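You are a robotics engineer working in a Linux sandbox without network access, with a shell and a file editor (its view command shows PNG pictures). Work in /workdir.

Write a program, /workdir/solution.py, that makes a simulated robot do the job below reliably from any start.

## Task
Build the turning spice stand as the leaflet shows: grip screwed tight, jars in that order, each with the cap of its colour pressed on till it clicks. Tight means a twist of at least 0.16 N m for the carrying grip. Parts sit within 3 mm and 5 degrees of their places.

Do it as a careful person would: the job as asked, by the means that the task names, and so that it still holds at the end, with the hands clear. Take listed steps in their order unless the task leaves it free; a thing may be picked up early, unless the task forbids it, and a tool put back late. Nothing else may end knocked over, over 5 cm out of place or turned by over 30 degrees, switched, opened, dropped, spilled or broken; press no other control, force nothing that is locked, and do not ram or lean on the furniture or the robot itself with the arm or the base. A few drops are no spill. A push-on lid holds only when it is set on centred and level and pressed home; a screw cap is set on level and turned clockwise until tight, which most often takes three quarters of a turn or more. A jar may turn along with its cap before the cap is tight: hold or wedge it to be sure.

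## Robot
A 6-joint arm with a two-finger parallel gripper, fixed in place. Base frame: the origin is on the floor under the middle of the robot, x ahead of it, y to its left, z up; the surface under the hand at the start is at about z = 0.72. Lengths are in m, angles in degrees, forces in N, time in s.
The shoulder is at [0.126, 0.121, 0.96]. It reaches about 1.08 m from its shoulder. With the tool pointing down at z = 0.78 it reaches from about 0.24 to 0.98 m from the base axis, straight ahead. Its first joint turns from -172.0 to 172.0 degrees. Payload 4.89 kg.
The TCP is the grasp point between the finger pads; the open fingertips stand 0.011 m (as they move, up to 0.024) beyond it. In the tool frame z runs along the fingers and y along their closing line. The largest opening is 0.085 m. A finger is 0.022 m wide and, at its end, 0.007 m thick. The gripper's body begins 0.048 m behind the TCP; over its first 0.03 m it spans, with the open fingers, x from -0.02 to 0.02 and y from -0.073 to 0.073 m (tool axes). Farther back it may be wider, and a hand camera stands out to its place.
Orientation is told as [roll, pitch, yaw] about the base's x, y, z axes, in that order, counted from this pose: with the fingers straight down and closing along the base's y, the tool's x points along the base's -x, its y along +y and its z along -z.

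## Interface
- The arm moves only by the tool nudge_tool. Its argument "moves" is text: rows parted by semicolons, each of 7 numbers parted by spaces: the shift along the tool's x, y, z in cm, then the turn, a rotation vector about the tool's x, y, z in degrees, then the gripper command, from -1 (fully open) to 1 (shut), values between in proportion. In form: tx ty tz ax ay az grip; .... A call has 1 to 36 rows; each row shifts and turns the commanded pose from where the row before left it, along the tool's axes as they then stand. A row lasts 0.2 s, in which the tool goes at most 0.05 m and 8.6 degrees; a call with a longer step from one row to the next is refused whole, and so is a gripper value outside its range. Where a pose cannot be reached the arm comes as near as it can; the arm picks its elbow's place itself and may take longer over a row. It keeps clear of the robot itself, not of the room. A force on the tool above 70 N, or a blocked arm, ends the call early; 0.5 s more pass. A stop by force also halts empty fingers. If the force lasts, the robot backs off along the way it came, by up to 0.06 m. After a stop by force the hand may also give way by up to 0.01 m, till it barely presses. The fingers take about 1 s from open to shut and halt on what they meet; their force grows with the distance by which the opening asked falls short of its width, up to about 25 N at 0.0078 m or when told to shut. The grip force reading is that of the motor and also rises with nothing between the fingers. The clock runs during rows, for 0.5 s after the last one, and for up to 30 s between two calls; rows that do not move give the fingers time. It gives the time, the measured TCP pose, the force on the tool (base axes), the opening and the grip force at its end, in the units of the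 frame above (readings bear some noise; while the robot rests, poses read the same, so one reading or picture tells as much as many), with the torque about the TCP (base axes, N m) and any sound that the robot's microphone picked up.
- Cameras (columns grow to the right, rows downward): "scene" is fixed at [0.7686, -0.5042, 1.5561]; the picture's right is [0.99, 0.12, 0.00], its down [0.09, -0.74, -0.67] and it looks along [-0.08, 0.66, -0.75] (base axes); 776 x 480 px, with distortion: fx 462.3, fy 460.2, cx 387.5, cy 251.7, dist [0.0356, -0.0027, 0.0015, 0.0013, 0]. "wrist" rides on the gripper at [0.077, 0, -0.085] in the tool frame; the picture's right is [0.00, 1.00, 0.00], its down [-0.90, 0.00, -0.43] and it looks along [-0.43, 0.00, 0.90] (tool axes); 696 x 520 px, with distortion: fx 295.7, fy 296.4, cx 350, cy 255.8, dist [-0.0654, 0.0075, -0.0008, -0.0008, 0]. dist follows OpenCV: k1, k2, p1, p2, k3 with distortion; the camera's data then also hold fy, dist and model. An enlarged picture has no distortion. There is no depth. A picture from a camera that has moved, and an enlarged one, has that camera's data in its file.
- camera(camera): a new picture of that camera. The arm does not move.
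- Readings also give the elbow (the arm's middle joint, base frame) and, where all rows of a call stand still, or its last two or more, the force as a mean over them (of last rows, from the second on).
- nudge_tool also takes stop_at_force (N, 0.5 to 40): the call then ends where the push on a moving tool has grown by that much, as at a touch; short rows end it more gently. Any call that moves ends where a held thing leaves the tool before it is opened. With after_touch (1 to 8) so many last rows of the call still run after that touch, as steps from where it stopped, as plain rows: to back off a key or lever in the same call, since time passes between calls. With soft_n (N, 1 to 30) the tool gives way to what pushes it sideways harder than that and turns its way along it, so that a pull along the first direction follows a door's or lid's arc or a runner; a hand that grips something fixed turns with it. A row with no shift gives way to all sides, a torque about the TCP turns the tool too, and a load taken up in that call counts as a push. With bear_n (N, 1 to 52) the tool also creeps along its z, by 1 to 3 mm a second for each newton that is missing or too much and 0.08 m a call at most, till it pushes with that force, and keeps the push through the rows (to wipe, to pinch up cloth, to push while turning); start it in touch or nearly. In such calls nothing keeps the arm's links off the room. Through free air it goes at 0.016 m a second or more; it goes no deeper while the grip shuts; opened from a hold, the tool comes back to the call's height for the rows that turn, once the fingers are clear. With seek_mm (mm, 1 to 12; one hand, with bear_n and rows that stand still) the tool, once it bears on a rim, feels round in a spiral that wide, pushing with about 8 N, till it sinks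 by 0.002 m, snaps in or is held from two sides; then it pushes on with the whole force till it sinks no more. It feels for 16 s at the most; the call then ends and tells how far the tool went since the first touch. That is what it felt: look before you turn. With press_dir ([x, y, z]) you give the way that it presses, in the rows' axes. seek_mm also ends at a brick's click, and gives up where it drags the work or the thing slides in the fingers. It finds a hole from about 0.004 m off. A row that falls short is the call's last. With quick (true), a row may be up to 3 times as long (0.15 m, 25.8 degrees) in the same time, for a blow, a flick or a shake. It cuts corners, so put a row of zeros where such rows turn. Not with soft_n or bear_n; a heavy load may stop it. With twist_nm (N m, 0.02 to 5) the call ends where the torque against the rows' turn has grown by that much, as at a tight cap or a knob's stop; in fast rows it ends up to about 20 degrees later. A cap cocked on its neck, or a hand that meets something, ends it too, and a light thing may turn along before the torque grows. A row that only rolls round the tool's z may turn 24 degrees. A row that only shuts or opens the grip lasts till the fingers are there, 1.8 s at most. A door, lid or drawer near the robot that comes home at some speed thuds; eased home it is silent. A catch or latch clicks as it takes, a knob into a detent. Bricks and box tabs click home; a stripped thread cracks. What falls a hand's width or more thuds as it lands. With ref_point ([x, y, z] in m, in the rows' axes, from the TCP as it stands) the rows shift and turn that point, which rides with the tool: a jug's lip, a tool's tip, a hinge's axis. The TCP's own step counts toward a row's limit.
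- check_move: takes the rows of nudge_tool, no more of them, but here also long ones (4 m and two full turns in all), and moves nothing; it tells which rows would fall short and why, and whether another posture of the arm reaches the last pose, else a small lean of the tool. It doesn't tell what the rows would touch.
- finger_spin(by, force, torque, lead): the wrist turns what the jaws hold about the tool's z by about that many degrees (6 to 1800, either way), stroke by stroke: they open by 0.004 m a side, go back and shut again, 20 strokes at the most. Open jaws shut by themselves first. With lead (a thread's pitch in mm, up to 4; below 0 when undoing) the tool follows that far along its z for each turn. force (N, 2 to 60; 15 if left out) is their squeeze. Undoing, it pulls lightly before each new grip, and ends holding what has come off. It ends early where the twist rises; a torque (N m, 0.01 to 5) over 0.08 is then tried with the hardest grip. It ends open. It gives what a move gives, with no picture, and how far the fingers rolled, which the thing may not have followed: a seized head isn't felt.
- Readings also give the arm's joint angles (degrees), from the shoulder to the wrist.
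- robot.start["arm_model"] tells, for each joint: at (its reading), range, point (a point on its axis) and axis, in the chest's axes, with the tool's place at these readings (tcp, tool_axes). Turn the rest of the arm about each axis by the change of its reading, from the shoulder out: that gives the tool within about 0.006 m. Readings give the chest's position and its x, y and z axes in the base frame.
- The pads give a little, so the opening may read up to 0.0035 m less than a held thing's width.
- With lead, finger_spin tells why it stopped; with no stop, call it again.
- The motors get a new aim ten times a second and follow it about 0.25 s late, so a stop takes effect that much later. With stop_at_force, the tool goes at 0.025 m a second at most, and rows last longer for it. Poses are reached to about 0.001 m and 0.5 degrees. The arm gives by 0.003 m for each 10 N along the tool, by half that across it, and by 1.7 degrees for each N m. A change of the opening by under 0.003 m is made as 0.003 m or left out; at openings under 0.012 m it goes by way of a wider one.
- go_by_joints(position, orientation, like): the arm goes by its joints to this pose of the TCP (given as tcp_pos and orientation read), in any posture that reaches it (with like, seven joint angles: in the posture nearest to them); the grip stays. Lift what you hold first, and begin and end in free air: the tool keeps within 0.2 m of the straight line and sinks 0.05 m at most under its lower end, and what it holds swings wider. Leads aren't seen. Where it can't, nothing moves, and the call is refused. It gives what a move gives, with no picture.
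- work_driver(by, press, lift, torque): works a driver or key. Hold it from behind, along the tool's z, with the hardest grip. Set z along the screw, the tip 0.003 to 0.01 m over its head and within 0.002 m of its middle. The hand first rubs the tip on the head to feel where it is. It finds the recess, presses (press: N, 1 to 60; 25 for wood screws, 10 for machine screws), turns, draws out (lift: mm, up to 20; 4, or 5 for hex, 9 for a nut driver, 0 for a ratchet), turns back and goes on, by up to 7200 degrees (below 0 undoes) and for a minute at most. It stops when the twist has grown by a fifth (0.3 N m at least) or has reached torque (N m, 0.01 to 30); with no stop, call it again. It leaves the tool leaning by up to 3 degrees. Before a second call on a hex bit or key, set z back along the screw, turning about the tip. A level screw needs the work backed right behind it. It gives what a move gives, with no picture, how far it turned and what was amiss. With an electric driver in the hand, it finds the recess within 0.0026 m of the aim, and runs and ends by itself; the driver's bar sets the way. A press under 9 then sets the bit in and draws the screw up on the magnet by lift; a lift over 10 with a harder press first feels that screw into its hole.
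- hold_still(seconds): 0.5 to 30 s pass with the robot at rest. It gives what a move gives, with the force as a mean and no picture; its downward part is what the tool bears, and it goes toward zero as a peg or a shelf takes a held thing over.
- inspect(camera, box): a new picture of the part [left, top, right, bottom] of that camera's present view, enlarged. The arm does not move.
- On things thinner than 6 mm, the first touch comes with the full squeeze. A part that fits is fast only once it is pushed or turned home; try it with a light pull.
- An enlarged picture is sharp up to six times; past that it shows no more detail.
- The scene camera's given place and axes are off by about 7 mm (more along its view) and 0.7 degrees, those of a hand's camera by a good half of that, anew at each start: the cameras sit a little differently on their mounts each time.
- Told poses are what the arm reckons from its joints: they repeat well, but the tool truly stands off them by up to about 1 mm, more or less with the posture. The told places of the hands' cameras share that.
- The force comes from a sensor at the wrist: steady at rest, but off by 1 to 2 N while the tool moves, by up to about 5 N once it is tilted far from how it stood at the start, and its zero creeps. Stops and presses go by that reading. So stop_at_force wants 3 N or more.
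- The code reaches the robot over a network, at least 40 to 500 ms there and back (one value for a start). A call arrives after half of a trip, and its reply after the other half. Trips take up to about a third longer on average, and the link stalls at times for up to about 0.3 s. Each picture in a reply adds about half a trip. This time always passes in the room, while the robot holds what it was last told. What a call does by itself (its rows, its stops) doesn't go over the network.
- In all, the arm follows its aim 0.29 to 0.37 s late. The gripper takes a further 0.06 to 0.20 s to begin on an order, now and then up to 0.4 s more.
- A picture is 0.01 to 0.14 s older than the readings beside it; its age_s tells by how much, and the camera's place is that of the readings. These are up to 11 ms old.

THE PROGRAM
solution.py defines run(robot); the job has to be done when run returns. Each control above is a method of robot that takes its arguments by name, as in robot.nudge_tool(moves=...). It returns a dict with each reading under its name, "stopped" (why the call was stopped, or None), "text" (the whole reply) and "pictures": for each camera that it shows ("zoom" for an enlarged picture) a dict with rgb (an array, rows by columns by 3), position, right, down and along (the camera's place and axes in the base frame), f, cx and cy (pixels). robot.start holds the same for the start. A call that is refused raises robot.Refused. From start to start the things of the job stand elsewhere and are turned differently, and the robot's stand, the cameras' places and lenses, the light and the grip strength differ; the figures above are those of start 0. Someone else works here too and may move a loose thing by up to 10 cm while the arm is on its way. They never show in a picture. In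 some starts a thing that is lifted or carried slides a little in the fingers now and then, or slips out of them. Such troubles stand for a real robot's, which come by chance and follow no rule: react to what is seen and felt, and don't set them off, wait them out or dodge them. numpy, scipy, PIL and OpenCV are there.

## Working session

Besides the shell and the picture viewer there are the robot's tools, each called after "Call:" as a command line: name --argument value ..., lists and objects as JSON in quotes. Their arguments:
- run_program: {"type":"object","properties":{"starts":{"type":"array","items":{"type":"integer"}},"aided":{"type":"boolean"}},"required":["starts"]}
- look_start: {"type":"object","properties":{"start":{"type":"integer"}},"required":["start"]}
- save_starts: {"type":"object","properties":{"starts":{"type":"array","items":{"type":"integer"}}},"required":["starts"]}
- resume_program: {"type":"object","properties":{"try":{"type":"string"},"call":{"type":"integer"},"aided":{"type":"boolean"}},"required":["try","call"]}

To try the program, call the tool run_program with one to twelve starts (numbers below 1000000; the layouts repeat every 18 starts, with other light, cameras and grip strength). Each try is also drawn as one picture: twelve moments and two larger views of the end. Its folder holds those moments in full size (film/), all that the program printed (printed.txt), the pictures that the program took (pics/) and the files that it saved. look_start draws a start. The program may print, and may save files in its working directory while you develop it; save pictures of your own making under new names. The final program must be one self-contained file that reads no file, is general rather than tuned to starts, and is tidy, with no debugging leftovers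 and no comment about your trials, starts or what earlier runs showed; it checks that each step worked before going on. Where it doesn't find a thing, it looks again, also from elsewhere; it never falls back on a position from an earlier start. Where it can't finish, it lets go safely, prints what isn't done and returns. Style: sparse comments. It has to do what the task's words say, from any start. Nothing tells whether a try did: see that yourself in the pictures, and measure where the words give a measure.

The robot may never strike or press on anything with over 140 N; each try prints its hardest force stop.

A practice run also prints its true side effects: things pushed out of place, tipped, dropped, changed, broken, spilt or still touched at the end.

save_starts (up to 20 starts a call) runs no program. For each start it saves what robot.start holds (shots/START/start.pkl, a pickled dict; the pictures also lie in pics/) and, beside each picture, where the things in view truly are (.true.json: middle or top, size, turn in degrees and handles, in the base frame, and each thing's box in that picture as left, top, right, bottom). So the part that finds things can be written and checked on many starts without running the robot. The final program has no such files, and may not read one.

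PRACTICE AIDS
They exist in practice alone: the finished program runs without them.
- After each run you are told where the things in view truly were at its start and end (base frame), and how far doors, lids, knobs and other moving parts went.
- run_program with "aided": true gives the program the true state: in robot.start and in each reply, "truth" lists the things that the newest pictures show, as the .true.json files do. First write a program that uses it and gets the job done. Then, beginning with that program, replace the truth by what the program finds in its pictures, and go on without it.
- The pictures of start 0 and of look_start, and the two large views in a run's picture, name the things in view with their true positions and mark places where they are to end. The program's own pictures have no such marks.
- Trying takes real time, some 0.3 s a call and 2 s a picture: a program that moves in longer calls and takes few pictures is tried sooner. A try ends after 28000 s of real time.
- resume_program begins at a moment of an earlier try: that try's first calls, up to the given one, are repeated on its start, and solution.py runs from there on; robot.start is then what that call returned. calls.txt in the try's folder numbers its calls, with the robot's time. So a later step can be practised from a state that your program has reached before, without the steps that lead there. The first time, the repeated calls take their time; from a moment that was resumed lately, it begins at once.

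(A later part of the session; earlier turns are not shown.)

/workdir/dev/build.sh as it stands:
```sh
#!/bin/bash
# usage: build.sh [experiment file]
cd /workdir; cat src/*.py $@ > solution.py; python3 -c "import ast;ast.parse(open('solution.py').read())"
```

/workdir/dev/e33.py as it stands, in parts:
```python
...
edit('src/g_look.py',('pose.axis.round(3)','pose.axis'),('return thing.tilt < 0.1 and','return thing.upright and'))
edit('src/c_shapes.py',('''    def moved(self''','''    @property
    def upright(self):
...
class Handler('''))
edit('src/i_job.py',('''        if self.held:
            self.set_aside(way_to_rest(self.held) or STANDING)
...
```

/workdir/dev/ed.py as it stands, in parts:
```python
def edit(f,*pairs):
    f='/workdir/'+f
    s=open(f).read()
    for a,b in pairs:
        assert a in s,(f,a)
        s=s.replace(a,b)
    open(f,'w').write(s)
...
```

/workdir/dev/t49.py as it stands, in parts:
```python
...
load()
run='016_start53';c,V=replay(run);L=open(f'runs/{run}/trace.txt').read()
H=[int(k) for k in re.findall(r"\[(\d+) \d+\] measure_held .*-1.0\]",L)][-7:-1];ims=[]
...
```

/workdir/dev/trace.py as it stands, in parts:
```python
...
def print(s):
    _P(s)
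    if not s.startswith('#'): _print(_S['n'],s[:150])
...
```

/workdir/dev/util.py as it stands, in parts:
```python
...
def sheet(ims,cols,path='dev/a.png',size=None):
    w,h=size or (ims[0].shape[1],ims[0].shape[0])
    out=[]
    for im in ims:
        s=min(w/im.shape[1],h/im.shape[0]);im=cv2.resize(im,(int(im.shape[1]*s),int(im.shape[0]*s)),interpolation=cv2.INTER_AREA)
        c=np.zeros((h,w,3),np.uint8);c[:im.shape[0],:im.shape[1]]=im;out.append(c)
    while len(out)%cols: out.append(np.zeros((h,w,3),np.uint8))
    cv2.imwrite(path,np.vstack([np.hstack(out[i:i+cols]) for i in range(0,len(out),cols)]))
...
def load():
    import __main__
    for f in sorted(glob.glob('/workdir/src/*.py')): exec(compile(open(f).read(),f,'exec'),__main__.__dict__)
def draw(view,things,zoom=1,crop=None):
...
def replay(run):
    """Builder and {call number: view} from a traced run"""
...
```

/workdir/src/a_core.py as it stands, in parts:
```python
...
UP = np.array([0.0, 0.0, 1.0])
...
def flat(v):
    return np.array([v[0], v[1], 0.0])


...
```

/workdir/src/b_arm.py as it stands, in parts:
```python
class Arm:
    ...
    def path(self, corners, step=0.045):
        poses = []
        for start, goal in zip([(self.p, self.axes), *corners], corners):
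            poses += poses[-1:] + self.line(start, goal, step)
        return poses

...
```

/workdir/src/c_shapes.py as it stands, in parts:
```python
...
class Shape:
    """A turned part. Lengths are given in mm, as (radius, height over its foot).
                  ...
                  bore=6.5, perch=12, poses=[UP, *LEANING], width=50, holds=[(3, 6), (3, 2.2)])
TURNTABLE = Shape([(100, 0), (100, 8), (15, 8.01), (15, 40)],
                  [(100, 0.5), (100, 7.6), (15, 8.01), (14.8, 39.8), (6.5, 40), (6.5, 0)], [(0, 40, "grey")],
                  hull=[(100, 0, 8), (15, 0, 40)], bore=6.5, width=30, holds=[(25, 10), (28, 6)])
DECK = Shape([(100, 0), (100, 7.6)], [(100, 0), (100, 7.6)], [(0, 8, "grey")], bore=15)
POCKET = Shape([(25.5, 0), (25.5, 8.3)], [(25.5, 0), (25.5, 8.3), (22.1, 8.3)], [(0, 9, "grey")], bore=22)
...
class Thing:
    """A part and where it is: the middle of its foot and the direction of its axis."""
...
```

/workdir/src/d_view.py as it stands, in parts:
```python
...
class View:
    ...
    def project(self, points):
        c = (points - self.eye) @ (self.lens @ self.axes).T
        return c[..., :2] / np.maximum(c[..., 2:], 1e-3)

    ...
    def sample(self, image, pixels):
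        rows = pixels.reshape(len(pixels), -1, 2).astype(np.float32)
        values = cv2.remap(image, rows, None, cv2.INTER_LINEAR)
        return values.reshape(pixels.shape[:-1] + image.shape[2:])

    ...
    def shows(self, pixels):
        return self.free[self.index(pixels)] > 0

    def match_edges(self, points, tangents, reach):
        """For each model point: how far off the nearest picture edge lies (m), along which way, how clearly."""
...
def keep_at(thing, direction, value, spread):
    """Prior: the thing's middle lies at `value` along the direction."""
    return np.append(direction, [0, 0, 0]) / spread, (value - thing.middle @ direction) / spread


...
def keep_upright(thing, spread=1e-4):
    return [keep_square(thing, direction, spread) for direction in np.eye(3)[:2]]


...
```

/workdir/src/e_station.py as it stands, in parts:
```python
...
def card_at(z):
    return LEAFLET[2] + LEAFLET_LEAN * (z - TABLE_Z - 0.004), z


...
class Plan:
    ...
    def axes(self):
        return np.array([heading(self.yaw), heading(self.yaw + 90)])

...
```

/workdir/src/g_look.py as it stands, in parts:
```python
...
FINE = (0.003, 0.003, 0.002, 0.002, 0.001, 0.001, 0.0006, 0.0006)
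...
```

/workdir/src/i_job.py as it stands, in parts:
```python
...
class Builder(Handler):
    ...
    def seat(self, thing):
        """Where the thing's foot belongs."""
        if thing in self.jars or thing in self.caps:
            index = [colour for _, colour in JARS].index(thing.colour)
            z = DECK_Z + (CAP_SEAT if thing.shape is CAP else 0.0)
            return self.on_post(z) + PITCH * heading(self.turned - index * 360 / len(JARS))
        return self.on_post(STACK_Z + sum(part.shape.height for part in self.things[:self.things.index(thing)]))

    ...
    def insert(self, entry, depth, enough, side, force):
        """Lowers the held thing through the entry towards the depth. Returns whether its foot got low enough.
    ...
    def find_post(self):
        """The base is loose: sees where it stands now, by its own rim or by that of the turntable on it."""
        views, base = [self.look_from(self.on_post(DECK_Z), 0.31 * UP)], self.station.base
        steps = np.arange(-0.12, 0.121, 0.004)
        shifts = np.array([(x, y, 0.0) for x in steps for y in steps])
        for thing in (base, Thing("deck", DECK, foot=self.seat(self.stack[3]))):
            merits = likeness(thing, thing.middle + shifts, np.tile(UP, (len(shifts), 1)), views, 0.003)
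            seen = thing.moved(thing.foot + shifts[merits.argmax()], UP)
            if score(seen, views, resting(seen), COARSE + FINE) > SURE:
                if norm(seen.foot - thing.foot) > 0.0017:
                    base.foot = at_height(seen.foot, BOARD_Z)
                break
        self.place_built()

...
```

View /workdir/runs/020_start84/film.png

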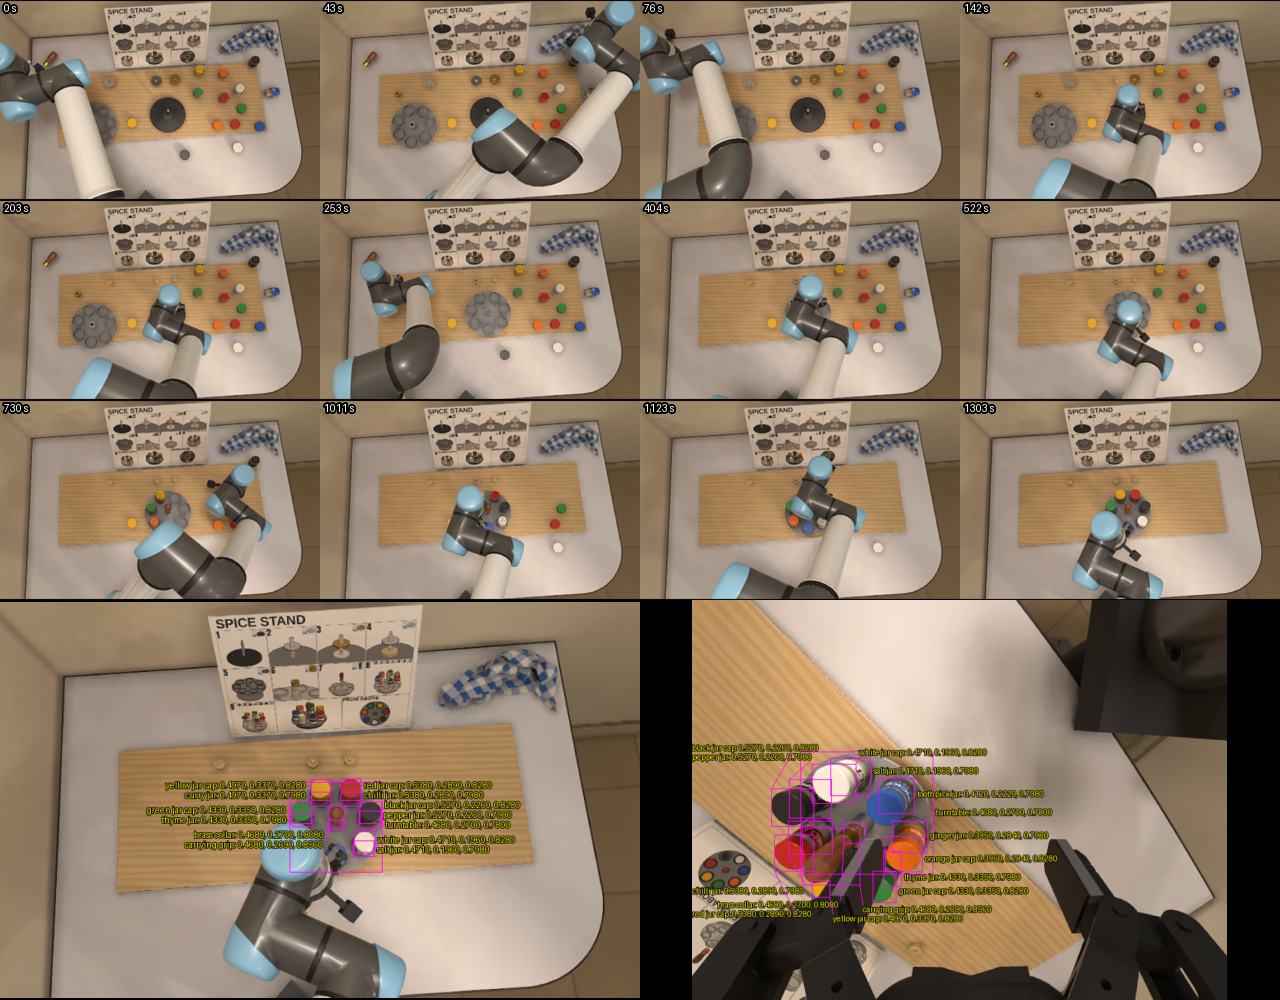

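```bash
cd /workdir; cat dev/util.py; cat dev/t51.py; awk -F'[][ ]' '$2>=124 && $2<=192' runs/020_start86/trace.txt | cut -c1-220
```

```text
import pickle,cv2,numpy as np,glob,json
def sheet(ims,cols,path='dev/a.png',size=None):
    w,h=size or (ims[0].shape[1],ims[0].shape[0])
    out=[]
    for im in ims:
        s=min(w/im.shape[1],h/im.shape[0]);im=cv2.resize(im,(int(im.shape[1]*s),int(im.shape[0]*s)),interpolation=cv2.INTER_AREA)
        c=np.zeros((h,w,3),np.uint8);c[:im.shape[0],:im.shape[1]]=im;out.append(c)
    while len(out)%cols: out.append(np.zeros((h,w,3),np.uint8))
    cv2.imwrite(path,np.vstack([np.hstack(out[i:i+cols]) for i in range(0,len(out),cols)]))
def bgr(p): return p['rgb'][:,:,::-1].copy()
def mkview(pic,hand,mount=None,gain=None,offset=0.,shaded=False):
    import __main__ as M,types
    if not hasattr(mkview,'model'): mkview.model=M.Kinematics(Fake(0).start)
    m=np.zeros(10)
    if mount is not None: m[:len(mount)]=mount
    v=M.View(pic,types.SimpleNamespace(p=hand[0],axes=hand[1],width=hand[2],offset=offset,model=mkview.model),m,gain,shaded);v.hand=hand;return v
def pad(m): return np.pad(m,(0,10-len(m)))
def load():
    import __main__
    for f in sorted(glob.glob('/workdir/src/*.py')): exec(compile(open(f).read(),f,'exec'),__main__.__dict__)
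def draw(view,things,zoom=1,crop=None):
    im=np.clip(view.image[:,:,::-1],0,255).astype(np.uint8)
    o=np.zeros(2)
    if crop:
        u=view.project(things[0].middle if crop is True or np.isscalar(crop) else crop[0]);s=crop if np.isscalar(crop) else crop[1]
        h=int(s*view.scale(things[0].middle));o=np.round(u-h)
        im=cv2.warpAffine(im,np.array([[1,0,-o[0]],[0,1,-o[1]]],float),(2*h,2*h));zoom=420/(2*h)
    im=cv2.resize(im,None,fx=zoom,fy=zoom,interpolation=cv2.INTER_CUBIC)
    for t in things:
        P,_=t.edges(view.eye,max(0.0012,5/zoom/view.scale(t.middle)))
        for u in (view.project(P)-o+.5)*zoom-.5:
            if abs(u).max()<3000: cv2.circle(im,(int(u[0]*16),int(u[1]*16)),10,(255,255,0),-1,cv2.LINE_AA,4)
    return im
def ringfit(thing,views,r,h,reaches=(.0012,.0008,.0005,.0004,.0003,.0003)):
    import __main__ as M
    r/=1000;h/=1000
    for reach in reaches:
        A=[];b=[]
        for v in views:
            fr=np.column_stack([*M.across(thing.axis),thing.axis]);t=np.linspace(0,6.283,90,endpoint=False)
            rad=np.column_stack([np.cos(t),np.sin(t),0*t]);loc=rad*r+[0,0,h]
            s=thing.shape.in_sight(loc+rad*.0006+[0,0,.0003],fr.T@(v.eye-thing.foot))
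            if s.sum()<4: continue
            P=thing.foot+loc[s]@fr.T;Tn=np.column_stack([-np.sin(t),np.cos(t),0*t])[s]@fr.T
            off,way,clear,seen=v.match_edges(P,Tn,reach)
            w=seen*clear/(1+(off/(.35*reach))**2)
            A.append(np.column_stack([(way*(rad[s]@fr.T)).sum(1),way@thing.axis])*w[:,None]);b.append(off*w)
        d=np.linalg.lstsq(np.vstack(A+[np.eye(2)*.3]),np.concatenate(b+[[0,0]]),rcond=None)[0];r+=d[0];h+=d[1]
    return float(round(r*1000,2)),float(round(h*1000,2))
def side(thing,v,R,h0,h1,ppm):
    import __main__ as M
    u=M.unit(np.cross(thing.axis,v.eye-thing.foot))
    a,b=np.meshgrid(np.arange(-R,R,1/ppm),np.arange(h1,h0,-1/ppm))
    im=v.sample(v.image,v.project(thing.foot+(a[...,None]*u+b[...,None]*thing.axis)/1000))[:,:,::-1].clip(0,255).astype(np.uint8).copy()
    for h in range(0,h1,10):
        y=int((h1-h)*ppm);cv2.line(im,(0,y),(im.shape[1],y),(255,255,255),1);cv2.putText(im,str(h),(0,y-2),0,.4,(0,255,255))
    for r in range(-R//5*5,R,5):
        x=int((r+R)*ppm);cv2.line(im,(x,0),(x,im.shape[0]),(255,255,0) if r%10==0 else (120,120,0),1)
    return im

CAL={0:([1.74,-1.47,-4.77],[.14,-.12,-.26]),2:([-2.12,-1.79,-.77],[.08,-.12,-.51]),3:([.47,.99,-2.89],[.11,-.08,.19]),4:([3.77,2.98,-9.99],[-.02,-.23,.22]),5:([.36,.80,2.53],[-.11,.44,-.19]),9:([2.44,.08,-.15],[.22,-.04,-.33]),10:([-1.74,-1.27,4.56],[.26,-.18,.17]),13:([-4.91,1.90,5.81],[-.39,-.07,-.45]),16:([-.02,-2.40,-.66],[-.31,-.60,-.20])}
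POST={0:(.6080,.1986),2:(.4671,.2692),3:(.6793,.1997),4:(.5727,.2335),5:(.5381,.2686),9:(.6440,.1626),10:(.6784,.3400),13:(.6453,.3024),16:(.6444,.2329)}
def readpic(f):
    d=json.load(open(f[:-4]+'.json'));d=dict(d);d['rgb']=cv2.imread(f)[:,:,::-1].copy();return d
def survey(s,run='006'):
    import __main__ as M
    st=pickle.load(open(f'/workdir/shots/{s}/start.pkl','rb'))
    w=st['pictures']['wrist'];A0=M.Rotation.from_euler('xyz',st['orientation'],degrees=True).as_matrix()@M.FINGERS_DOWN
    C0=np.array([w['right'],w['down'],w['along']]);R=C0@A0;t=A0.T@(np.array(w['position'])-st['tcp_pos'])
    m=np.array([*np.array(CAL[s][0])/1000,*np.radians(CAL[s][1])]);V=[]
    for f in sorted(glob.glob(f'/workdir/runs/{run}_start{s}/pics/*_wrist.png'))[1:]:
        p=readpic(f);C=np.array([p['right'],p['down'],p['along']]);A=C.T@R
        V.append(mkview(p,(np.array(p['position'])-A@t,A,.085),m))
    return V,M.Station(POST[s],-45.),st
def truth(s): return json.load(open(f'/workdir/shots/{s}/pics/000_scene.true.json'))['things']
class Fake:
    def __init__(s,n): s.start=pickle.load(open(f'/workdir/shots/{n}/start.pkl','rb'))
def truepost(s):
    import __main__ as M
    t=[o for o in truth(s) if o['name']=='ball ring'][0];return np.array(t['centre'])-.045*M.heading(-45)-.160*M.heading(45)
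def fakeview(c,p,axes,w=.085):
    import __main__ as M
    pic=dict(c.robot.start['pictures']['wrist']);p0,a0=c.wide_pose;R=axes@a0.T
    for k in('right','down','along'): pic[k]=R@np.array(pic[k])
    pic['position']=p+R@(np.array(pic['position'])-p0);return mkview(pic,(p,axes,w))
def recorded(s,folder=None):
    import __main__ as M
    d=pickle.load(open(f"/workdir/runs/{folder or ('007' if s<9 else '008')}_start{s}/log.pkl",'rb'))
    c=M.Builder(Fake(s));c.mount,post=pickle.load(open('/workdir/dev/cal.pkl','rb'))[s];c.errors=pad(c.mount);c.station=M.Station(post,d["yaw"]);G={};dz=M.UP*(M.BOARD_Z-post[2])
    for l in d['log']:
        l['pic']['position']=l['pic']['position']+dz;v=mkview(l['pic'],(l['p']+dz,l['axes'],l['width']),c.mount);v.truth=l['truth'];G.setdefault(l['tag'],[]).append(v)

    M.find_leaflet(c.station,G['round'])
    for k in G:
        for v in G[k] if k!='cal' else []: v.hide(c.station.leaflet_corners(),1)
    c.gain=M.white_balance(c.station,G['round'])
    for vs in G.values():
        for v in vs: v.gain=c.gain
    T={}
    for v in G['round']:
        for o in v.truth: T[o['name']+(str(c.station.local(np.array(o['centre']))[0]<-.15) if 'washer' in o['name'] else '')]=o
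    return c,G,list(T.values())
def planned(s):
    import __main__ as M
    d=pickle.load(open(f"/workdir/runs/{('007' if s<9 else '008')}_start{s}/log.pkl",'rb'))
    c=M.Builder(Fake(s));c.mount,post=pickle.load(open('/workdir/dev/cal.pkl','rb'))[s];c.errors=pad(c.mount);c.station=M.Station(post,d['yaw'])
    for t,(f,a) in zip(c.things,pickle.load(open(f'/workdir/dev/found{s}.pkl','rb'))): t.foot,t.axis=f,a
    F=pickle.load(open('/workdir/dev/furn.pkl','rb'))[s];c.station.leaflet=M.Plan(F[1],F[2]);c.station.doubt=0
    c.arm.p,c.arm.axes=c.station.place(0,0,1.0),M.hanging(-135)
    return c
def replay(run):
    """Builder and {call number: view} from a traced run"""
    import __main__ as M
    d=pickle.load(open(f'/workdir/runs/{run}/log.pkl','rb'));s=int(run.split('start')[1])
    c=M.Builder(Fake(s%18));c.mount,c.gain,c.turned=d['mount'],d['gain'],d['turned'];c.errors=pad(c.mount);c.station=M.Station(d['post'],d['yaw']);c.station.leaflet=M.Plan(*d['leaflet']);c.station.doubt=0
    files=[f for f in sorted(glob.glob(f'/workdir/runs/{run}/pics/*.png'),key=lambda f:int(f.split('/')[-1].split('_')[0])) if not f.split('/')[-1].startswith('000')]
    assert len(files)==len(d['log']),(len(files),len(d['log']))
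    class L(dict):
        def __missing__(s,n):
            f,l=[(f,l) for f,l in zip(files,d['log']) if l['n']==n][0]
            v=mkview(dict(l['pic'],rgb=cv2.imread(f)[:,:,::-1]),(l['p'],l['axes'],l['width']),c.mount,c.gain,l['offset'],l['kind']=='inspect');v.truth=l['truth'];v.held=l['held'];v.kind=l['kind'];s[n]=v;return v
    V=L();V.log=d['log'];return c,V
def tr(v,name): return [o for o in v.truth if o['name']==name][0]
Fake.Refused=type('Refused',(Exception,),{})
Fake.check_move=lambda s,moves:{'text':'every row is in reach'}
import sys,re,time;sys.path.insert(0,'dev')
from util import *
load()
np.set_printoptions(linewidth=200,suppress=True)
_score=score;S=[]
def score(t,v,p,r=FINE):
    s=_score(t,v,p,r);S.append((round(s,2),((t.foot-c.station.origin)*1000).round(1)[:2].tolist()));return s
rng=np.random.default_rng(0)
for run in sys.argv[1:]:
    c,V=replay(run);o=c.station.origin.copy()
    tops=[l['n'] for l in V.log if l['kind']=='camera' and l['n']>31 and norm(np.array(l['pic']['position'])-at_height(o,DECK_Z+.31))<.03]
    first=[l['n'] for l in V.log if l['kind']=='camera' and l['n']>15 and norm(np.array(l['pic']['position'])-c.station.place(0,.1,BOARD_Z+.33))<.05][:1]
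    out=[]
    for n in first+tops[:1]+tops[3:4]+tops[-1:]:
        c.station.base.foot=o+flat(rng.uniform(-.07,.07,3));S.clear();c.look_from=lambda *a:V[n];t0=time.time()
        c.find_post();out.append(f'{n}: {S}')
    print(run,f'{time.time()-t0:.1f}s',' | '.join(out))
[124 207] find_post ('score [0.85, 0.74]', [0.1, -0.1, -0.0], [0.0, 0.0, 0.0])
[127 209] seen_on_post ('upper washer', -0.2, 'score [0.61]', '')
[127 209] fit DONE upper washer
[127 209] plan_grasp yellow cap cost 1 rest 0 tool 0 span 0.042 open 0.058
[133 220] pick ('yellow cap', True, 'score [0.8]', '', 0.0421)
[136 224] measure_held ('score [0.86, 0.86]', [0.1, 0.1, 25.6], [-0.002, 0.0, -1.0], '')
[138 229]     nudge_tool {'stop_at_force': 4} [-0.1, -0.7, 2.2] z 0.7456 stopped in row 10: the force on the tool changed by as much 
[140 231] set_aside 25
[140 231] plan_grasp turntable cost 0 rest 0 tool 0 span 0.03 open 0.046
[146 242] pick ('turntable', True, 'score [0.69]', '', 0.03)
[149 246] measure_held ('score [0.69, 0.69]', [-0.2, -0.2, 38.9], [0.003, 0.0, -1.0], '')
[152 255]     nudge_tool {'stop_at_force': 6} [0.6, -1.2, -1.9] z 0.7988 stopped in row 27: the force on the tool changed by as much 
[152 255] insert (np.True_, 759.8, [0.1, 0.6, -74.2])
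[158 261] find_post ('score [0.24, 0.56]', [-1.9, 0.0, 32.0], [-1.9, 0.0, 0.0])
[161 264] seen_on_post ('turntable', 1.0, 'score [0.57]', '')
[161 264] fit DONE turntable
[170 277] look_for ('brass collar', 0.03, True, [-479.7, 193.7], 0, '')
[170 277] plan_grasp brass collar cost 1 rest 0 tool 0 span 0.026 open 0.042
[176 287] pick ('brass collar', True, 'score [0.82]', '', 0.0259)
[179 293] measure_held ('score [0.85, 0.85]', [-0.2, -0.2, 27.2], [0.003, -0.0, -1.0], '')
[182 299]     nudge_tool {'stop_at_force': 6} [0.4, -1.2, 0.4] z 0.843 stopped in row 11: the force on the tool changed by as much 
[183 300]     nudge_tool {'bear_n': 8} [3.5, -1.5, 5.2] z 0.8423 
[184 302]     nudge_tool {'stop_at_force': 6} [3.7, -1.1, -0.5] z 0.8289 stopped in row 6: the force on the tool changed by as much a
[184 302] insert (np.True_, 801.5, [1.6, -0.1, -32.5])
[190 307] find_post ('score [0.23, 0.55]', [-1.8, 0.6, 32.0], [-1.9, 0.0, 0.0])
```

```bash
cd /workdir; cat > dev/t52.py <<'E'
import sys,re,time;sys.path.insert(0,'dev')
from util import *
load()
ims=[]
for run,n in (('020_start86',158),('020_start87',232)):
    c,V=replay(run);c.station.base.foot=c.station.origin
    d=Thing('deck',DECK,foot=c.seat(c.stack[3]))
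    v=V[n]
    u=v.project(d.middle).astype(int)
    im=draw(v,[],1)[max(u[1]-115,0):u[1]+115,u[0]-115:u[0]+115]
    ims.append(cv2.resize(im,(690,690),interpolation=cv2.INTER_CUBIC))
    im=draw(v,[d],3);ims.append(im[max(3*u[1]-345,0):3*u[1]+345,3*u[0]-345:3*u[0]+345])
sheet(ims,2,size=(690,690))
E
python3 dev/t52.py
```

```text
(no output)
```

View /workdir/dev/a.png

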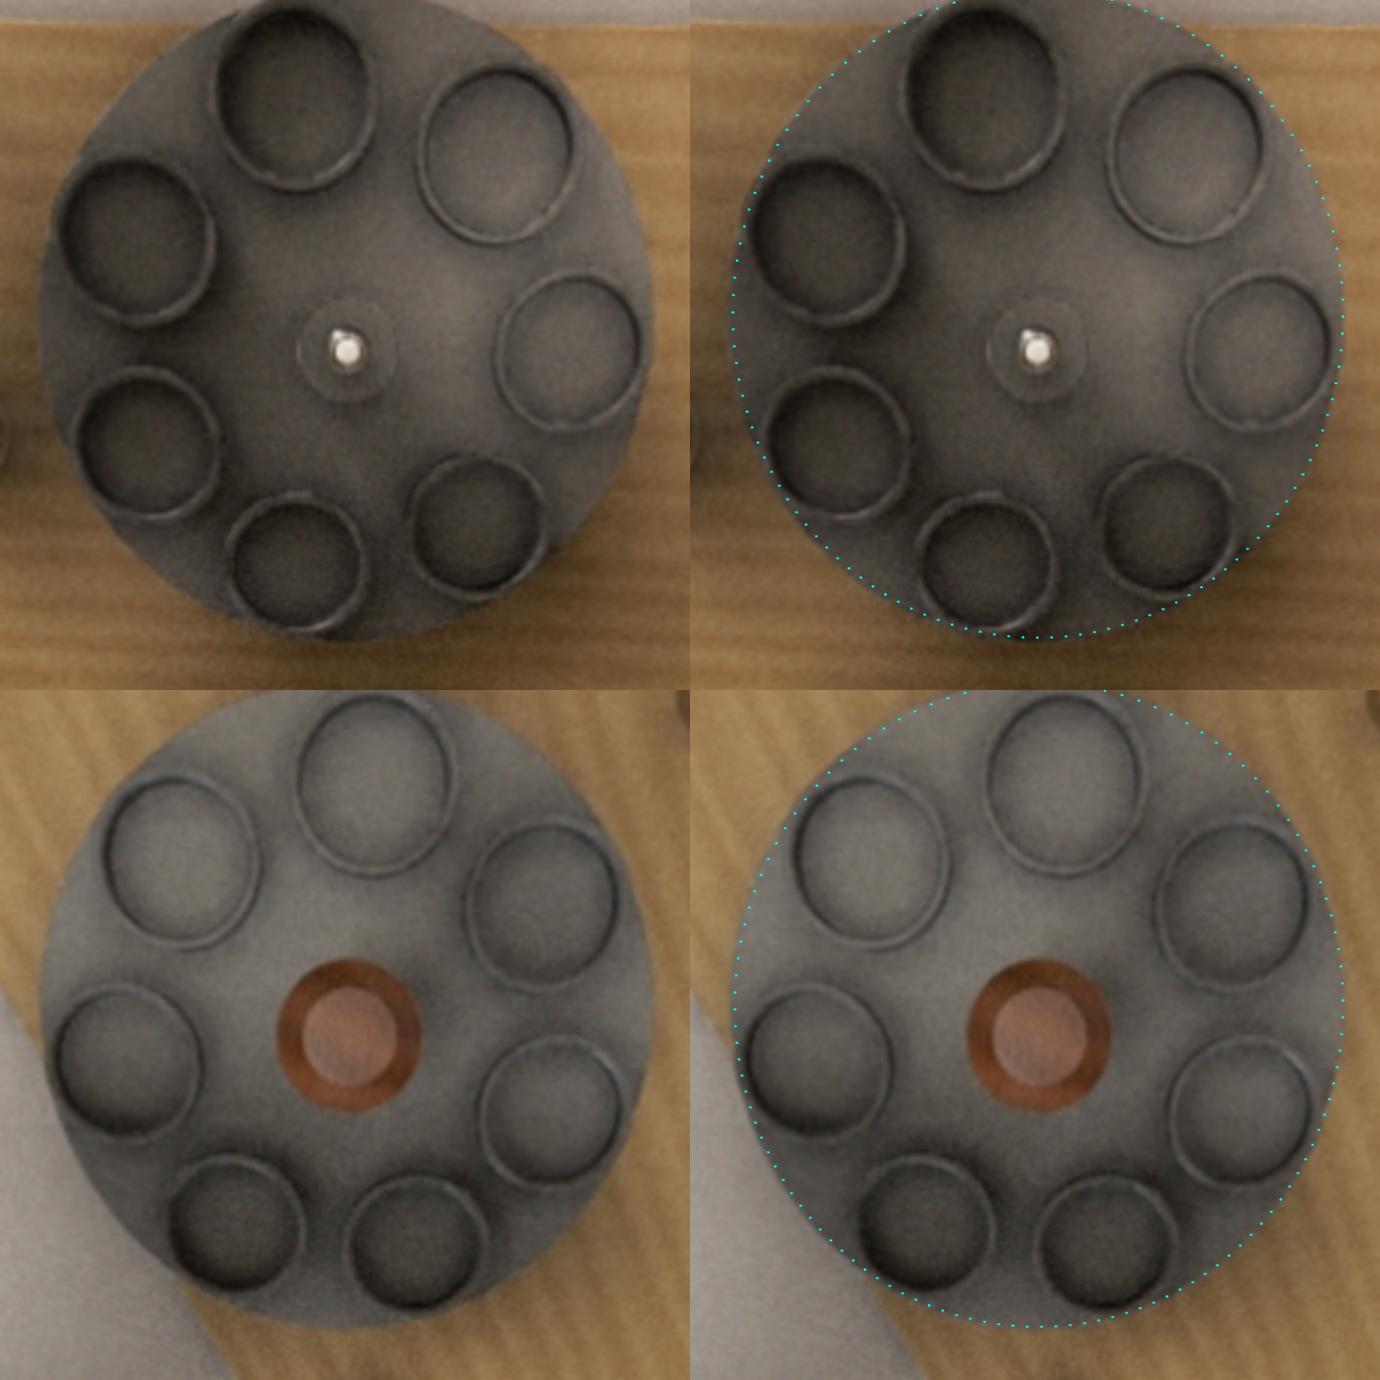

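```bash
cd /workdir; cat > dev/t53.py <<'E'
import sys,re,time;sys.path.insert(0,'dev')
from util import *
load()
for s in range(81,89):
    run=f'020_start{s}'
    c,V=replay(run);c.station.base.foot=c.station.origin
    L=[l for l in open(f'runs/{run}/trace.txt') if 'find_post' in l and '32.0' in l]
    ns=[int(l[1:].split()[0]) for l in L][:3]
    out=[]
    for n in ns:
        v=V[n];r=.1008;foot=c.seat(c.stack[3]).copy()
        for reach in (.003,.003,.002,.002,.0015,.0015):
            t=np.linspace(0,6.283,180,endpoint=False);rad=np.column_stack([np.cos(t),np.sin(t),0*t])
            P=foot+rad*r+UP*.0076;T=np.column_stack([-np.sin(t),np.cos(t),0*t])
            off,way,clear,seen=v.match_edges(P,T,reach)
            w=seen*clear/(1+(off/(.5*reach))**2)
            A=np.column_stack([way[:,0],way[:,1],(way*rad).sum(1)])*w[:,None]
            d=np.linalg.lstsq(A,off*w,rcond=None)[0];foot[:2]+=d[:2];r+=d[2]
        out.append((round(r*1000,1),((foot-c.station.origin)[:2]*1000).round(1).tolist()))
    print(s,out)
E
python3 dev/t53.py
```

```text
81 [(np.float64(100.9), [-0.3, 0.4]), (np.float64(100.9), [-0.4, 0.4]), (np.float64(100.8), [-0.3, 0.2])]
82 [(np.float64(100.8), [0.1, -0.3]), (np.float64(100.7), [-0.0, -0.6]), (np.float64(100.9), [0.0, -0.4])]
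83 [(np.float64(100.9), [0.6, -0.0]), (np.float64(100.9), [0.7, -0.2]), (np.float64(100.8), [0.5, -0.0])]
84 [(np.float64(100.8), [0.2, 0.1]), (np.float64(100.8), [0.6, -0.1]), (np.float64(100.7), [0.2, 0.4])]
85 [(np.float64(100.7), [-0.3, -0.3]), (np.float64(100.8), [-0.2, -0.3]), (np.float64(100.8), [-0.3, -0.2])]
86 [(np.float64(100.8), [1.0, 0.1]), (np.float64(100.8), [1.1, 0.4]), (np.float64(100.8), [0.8, 0.2])]
87 [(np.float64(100.7), [-0.4, 0.3]), (np.float64(100.7), [-0.4, 0.2]), (np.float64(100.7), [-0.8, -0.1])]
88 [(np.float64(100.9), [-0.2, -0.4]), (np.float64(100.8), [-0.4, -0.2]), (np.float64(100.8), [-0.6, -0.1])]
```

```bash
cd /workdir; python3 - <<'E'
import sys
sys.path.insert(0,'/workdir/dev'); from ed import *
edit('src/c_shapes.py',('DECK = Shape([(100, 0), (100, 7.6)], [(100, 0), (100, 7.6)],','DECK = Shape([(100.8, 0), (100.8, 7.6)], [(100.8, 0), (100.8, 7.6)],'))
E
cat > dev/t54.py <<'E'
import sys,re,time;sys.path.insert(0,'dev')
from util import *
load()
_score=score;S=[]
def score(t,v,p,r=FINE):
    s=_score(t,v,p,r);S.append((round(s,2),((t.foot-c.station.origin)*1000).round(1)[:2].tolist()));return s
rng=np.random.default_rng(0)
def TT(r): return Shape([(r, 0), (r, 8), (15, 8.01), (15, 40)],[(r, 0.5), (r, 7.6), (15, 8.01), (14.8, 39.8), (6.5, 40), (6.5, 0)], [(0, 40, "grey")],hull=[(r, 0, 8), (15, 0, 40)], bore=6.5, width=30, holds=[(25, 10), (28, 6)])
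TS=[TT(100),TT(100.4),TT(100.8)]
for s in range(81,89):
    run=f'020_start{s}'
    c,V=replay(run);o=c.station.origin.copy()
    T=open(f'runs/{run}/trace.txt').readlines()
    ns=[int(l[1:].split()[0]) for l in T if 'find_post' in l and '32.0' in l][:3]
    out=[]
    for n in ns:
        c.station.base.foot=o+flat(rng.uniform(-.07,.07,3));S.clear();c.look_from=lambda *a:V[n]
        c.find_post();out.append(S[-1])
    c.station.base.foot=o
    n=[int(l[1:].split()[0]) for l in T if "seen_on_post ('turntable'" in l][0]
    res=[]
    for sh in TS:
        t=Thing('t',sh,foot=c.seat(c.stack[3]));seat=t.foot.copy()
        m=_score(t,[V[n]],lambda t:[keep_at(t, way, seat @ way, 0.0002) for way in c.station.axes] + keep_upright(t, 0.02))
        res.append((round(m,2),round((t.foot[2]-seat[2])*1000,1),round(t.tilt,1)))
    print(s,out,res)
E
python3 dev/t54.py | sed 's/np.float64//g'
```

```text
81 [(0.74, [-0.3, 0.4]), (0.74, [-0.4, 0.4]), (0.73, [-0.3, 0.2])] [(0.67, (-0.2), 0.6), (0.74, (-0.1), 0.3), (0.77, (-0.1), 0.2)]
82 [(0.71, [0.1, -0.3]), (0.71, [0.0, -0.5]), (0.71, [0.0, -0.4])] [(0.67, (-0.5), 0.5), (0.72, (0.0), 0.4), (0.75, (0.1), 0.2)]
83 [(0.71, [0.6, -0.0]), (0.7, [0.6, -0.3]), (0.68, [0.5, -0.1])] [(0.58, (0.4), 0.1), (0.61, (0.6), 0.0), (0.59, (0.7), 0.4)]
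84 [(0.75, [0.2, 0.1]), (0.75, [0.6, -0.0]), (0.71, [0.3, 0.4])] [(0.7, (-0.3), 0.2), (0.7, (0.3), 0.1), (0.66, (0.8), 0.3)]
85 [(0.71, [-0.3, -0.3]), (0.7, [-0.2, -0.3]), (0.72, [-0.3, -0.2])] [(0.62, (-1.0), 0.3), (0.66, (-0.3), 0.2), (0.71, (0.0), 0.2)]
86 [(0.69, [1.0, 0.1]), (0.71, [1.1, 0.4]), (0.68, [0.8, 0.2])] [(0.57, (1.0), 0.1), (0.54, (1.2), 0.2), (0.52, (1.6), 0.1)]
87 [(0.71, [-0.4, 0.4]), (0.71, [-0.4, 0.3]), (0.71, [-0.8, -0.1])] [(0.59, (-0.9), 0.4), (0.64, (-0.8), 0.3), (0.7, (-0.7), 0.2)]
88 [(0.72, [-0.2, -0.3]), (0.72, [-0.4, -0.2]), (0.7, [-0.6, -0.2])] [(0.61, (-1.0), 0.4), (0.65, (-0.4), 0.2), (0.71, (-0.3), 0.2)]
```

```bash
cd /workdir; grep -h "finger_spin" runs/020_start8*/trace.txt | cut -c1-420; grep -hi "heard" runs/0{19,20}_start*/trace.txt | sed 's/.*heard/heard/' | cut -c1-60 | sed 's/[0-9.]\+/N/g' | sort | uniq -c
```

```text
[263 499]     finger_spin {'by': 1800, 'force': 20, 'torque': 0.25, 'lead': 1.25} [-0.8, 0.0, 0.3] z 0.8845 fingers rolled: 1090.0 | strokes: 7
[264 535]     finger_spin {'by': 1800, 'force': 20, 'torque': 0.25, 'lead': 1.25} [-1.5, -0.2, -0.1] z 0.883 fingers rolled: 309.0 | strokes: 4 | stopped: the twist at the wrist rose to the torque asked for
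[233 475]     finger_spin {'by': 1800, 'force': 20, 'torque': 0.25, 'lead': 1.25} [0.0, 0.5, 0.4] z 0.8827 fingers rolled: 1080.0 | strokes: 7
[234 513]     finger_spin {'by': 1800, 'force': 20, 'torque': 0.25, 'lead': 1.25} [0.3, 0.3, 0.1] z 0.882 fingers rolled: 303.0 | strokes: 4 | stopped: the twist at the wrist rose to the torque asked for
[212 403]     finger_spin {'by': 1800, 'force': 20, 'torque': 0.25, 'lead': 1.25} [-0.6, -0.1, -0.1] z 0.8829 fingers rolled: 1090.0 | strokes: 7
[213 441]     finger_spin {'by': 1800, 'force': 20, 'torque': 0.25, 'lead': 1.25} [-0.7, 0.0, 0.0] z 0.8825 fingers rolled: 305.0 | strokes: 4 | stopped: the twist at the wrist rose to the torque asked for
[203 404]     finger_spin {'by': 1800, 'force': 20, 'torque': 0.25, 'lead': 1.25} [-0.2, -0.4, 0.2] z 0.8817 fingers rolled: 1080.0 | strokes: 7
[204 442]     finger_spin {'by': 1800, 'force': 20, 'torque': 0.25, 'lead': 1.25} [-0.2, -0.3, 0.6] z 0.8815 fingers rolled: 302.0 | strokes: 4 | stopped: the twist at the wrist rose to the torque asked for
[225 414]     finger_spin {'by': 1800, 'force': 20, 'torque': 0.25, 'lead': 1.25} [0.6, 0.1, 0.7] z 0.8826 fingers rolled: 1080.0 | strokes: 7
[226 452]     finger_spin {'by': 1800, 'force': 20, 'torque': 0.25, 'lead': 1.25} [0.9, 0.3, 0.1] z 0.8821 fingers rolled: 303.0 | strokes: 4 | stopped: the twist at the wrist rose to the torque asked for
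[258 488]     finger_spin {'by': 1800, 'force': 20, 'torque': 0.25, 'lead': 1.25} [0.3, -1.2, 0.3] z 0.8826 fingers rolled: 1090.0 | strokes: 7
[259 524]     finger_spin {'by': 1800, 'force': 20, 'torque': 0.25, 'lead': 1.25} [0.2, -1.3, 0.5] z 0.8821 fingers rolled: 308.0 | strokes: 4 | stopped: the twist at the wrist rose to the torque asked for
[226 428]     finger_spin {'by': 1800, 'force': 20, 'torque': 0.25, 'lead': 1.25} [0.2, -0.3, 0.1] z 0.883 fingers rolled: 1080.0 | strokes: 7
[227 465]     finger_spin {'by': 1800, 'force': 20, 'torque': 0.25, 'lead': 1.25} [0.5, -0.2, 0.0] z 0.8824 fingers rolled: 305.0 | strokes: 4 | stopped: the twist at the wrist rose to the torque asked for
[234 433]     finger_spin {'by': 1800, 'force': 20, 'torque': 0.25, 'lead': 1.25} [0.2, -0.3, -0.3] z 0.8834 fingers rolled: 1090.0 | strokes: 7
[235 470]     finger_spin {'by': 1800, 'force': 20, 'torque': 0.25, 'lead': 1.25} [-0.1, -0.1, -0.5] z 0.8834 fingers rolled: 307.0 | strokes: 4 | stopped: the twist at the wrist rose to the torque asked for
    119 heard: snap
      1 heard: thud | stopped in row N: the held thing left the too
      6 heard: thud | stopped in row N: the held thing left the tool
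```

```bash
cd /workdir; python3 - <<'E'
import sys
sys.path.insert(0,'/workdir/dev'); from ed import *
edit('src/c_shapes.py',('''TURNTABLE = Shape([(100, 0), (100, 8), (15, 8.01), (15, 40)],
                  [(100, 0.5), (100, 7.6), (15, 8.01), (14.8, 39.8), (6.5, 40), (6.5, 0)], [(0, 40, "grey")],
                  hull=[(100, 0, 8), (15, 0, 40)],''','''TURNTABLE = Shape([(100.6, 0), (100.6, 8), (15, 8.01), (15, 40)],
                  [(100.6, 0.5), (100.6, 7.6), (15, 8.01), (14.8, 39.8), (6.5, 40), (6.5, 0)], [(0, 40, "grey")],
                  hull=[(100.6, 0, 8), (15, 0, 40)],'''))
edit('src/i_job.py',("> 0.0017:","> 0.002:"))
E
cat > dev/t55.py <<'E'
import sys,re,time;sys.path.insert(0,'dev')
from util import *
load()
ims=[]
runs=[f'019_start{s}' for s in range(54,63)]+[f'020_start{s}' for s in range(81,89)]
for run in runs:
    c,V=replay(run)
    x,z=np.meshgrid(np.arange(0.04,0.17,0.0005),np.arange(0.815,0.725,-0.0005*.87))
    y=card_at(z)[0]
    P=c.station.leaflet.origin+x[...,None]*c.station.leaflet.axes[0]+y[...,None]*c.station.leaflet.axes[1];P[...,2]=z
    best=(0,None)
    for l in V.log:
        if l['kind']!='camera' or l['n']>75: continue
        v=V[l['n']];px=v.project(P[::20,::20])
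        ok=v.shows(px).mean()
        if ok>.9:
            a=cv2.contourArea(np.array([px[0,0],px[0,-1],px[-1,-1],px[-1,0]],np.float32))
            if a>best[0]: best=(a,v)
    v=best[1]
    im=np.ascontiguousarray(v.sample(v.rgb,v.project(P))[:,:,::-1]) if v else np.zeros((200,260,3),np.uint8)
    cv2.putText(im,run[-2:],(2,14),0,.5,(0,0,255),1)
    ims.append(im)
sheet(ims,5)
E
python3 dev/t55.py
```

```text
(no output)
```

View /workdir/dev/a.png

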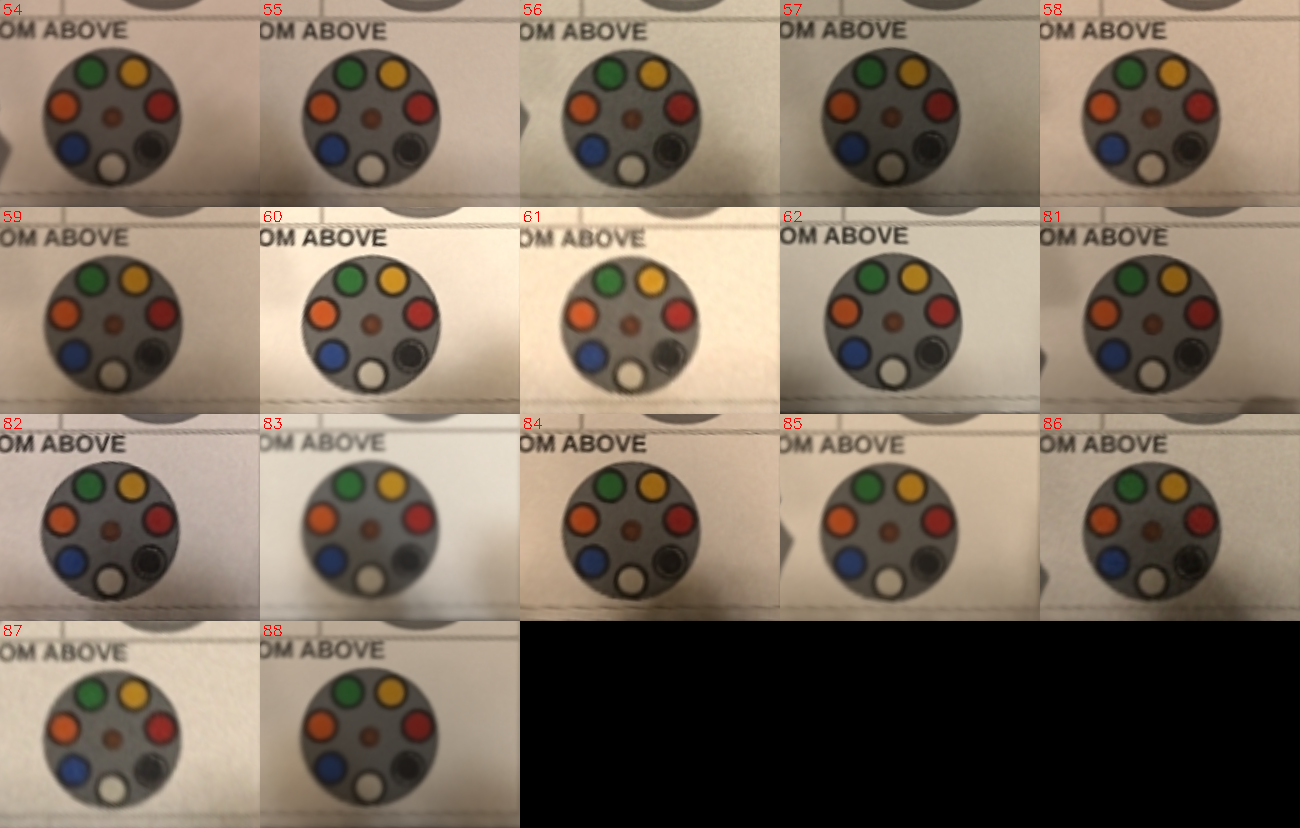

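```bash
cd /workdir; bash dev/build.sh; awk 'length>120{print FILENAME": "FNR": "length}' src/*.py; python3 -m pyflakes solution.py 2>&1 | head; python3 - <<'E'
import ast,re,collections
src=open('/workdir/solution.py').read();tree=ast.parse(src)
words=collections.Counter(re.findall(r'[A-Za-z_]\w*',src))
names=set()
for n in ast.walk(tree):
    if isinstance(n,(ast.FunctionDef,ast.ClassDef)): names.add(n.name)
    if isinstance(n,ast.Name) and isinstance(n.ctx,ast.Store): names.add(n.id)
    if isinstance(n,ast.Attribute) and isinstance(n.ctx,ast.Store): names.add(n.attr)
    if isinstance(n,ast.alias): names.add(n.name)
print([n for n in names if words[n]<2])
for f in ast.walk(tree):
    if isinstance(f,ast.FunctionDef):
        st={n.id for n in ast.walk(f) if isinstance(n,ast.Name) and isinstance(n.ctx,ast.Store)}|{a.arg for a in f.args.args}
        ld={n.id for n in ast.walk(f) if isinstance(n,ast.Name) and isinstance(n.ctx,ast.Load)}
        if st-ld-{'_'}: print(f.name,st-ld-{'_'})
at={n.attr for n in ast.walk(tree) if isinstance(n,ast.Attribute) and isinstance(n.ctx,ast.Store)}-{n.attr for n in ast.walk(tree) if isinstance(n,ast.Attribute) and isinstance(n.ctx,ast.Load)}
print(at)
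E
grep -n "#" solution.py | grep -v -- "-----"; grep -n "open(\|print(" solution.py
```

```text
src/e_tfind.py: 79: 121
src/f_motion.py: 91: 121
python3.13: No module named pyflakes
['numpy']
sample {'self'}
set()
172:        self.errors, self.offset = np.zeros(4), np.zeros(3)  # of the joints' readings and of the base frame
374:PITCH, CAP_SEAT = 0.073, 0.052  # the pockets' distance from the post; a cap's foot over that of its jar
581:# Outlines as (x from, x to, y from, y to), from the post's first place: x along the board, y towards the leaflet.
757:CHANCE = 0.25  # what an edge that cannot be seen counts for
759:# Hue in degrees, saturation and brightness (the table top being 1), each as the range that counts fully.
1061:# Where the camera looks on its round (x, y from the post) and which way it faces there.
1064:# The looks at the base that tell the camera's errors: heading, lean, distance, and shift along the board.
1100:        anchor = shape.height * (1 + axis[2]) / 2  # the upper end is seen best
1279:# `span` is the width between the shut fingers, `wide` the width that the open ones have to pass.
1281:AS_IT_IS, STANDING, LAID = 0, 25, 70  # how a gripped thing can be put down, valued by the work that follows
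1538:# Clockwise from above, as on the leaflet.
1901:                print(f"Trying again: {trouble}.")
1915:            print(f"Stopped: {trouble}.")
1917:    print("Not done: " + ", ".join(missing) + "." if missing else "The spice stand is built.")
```

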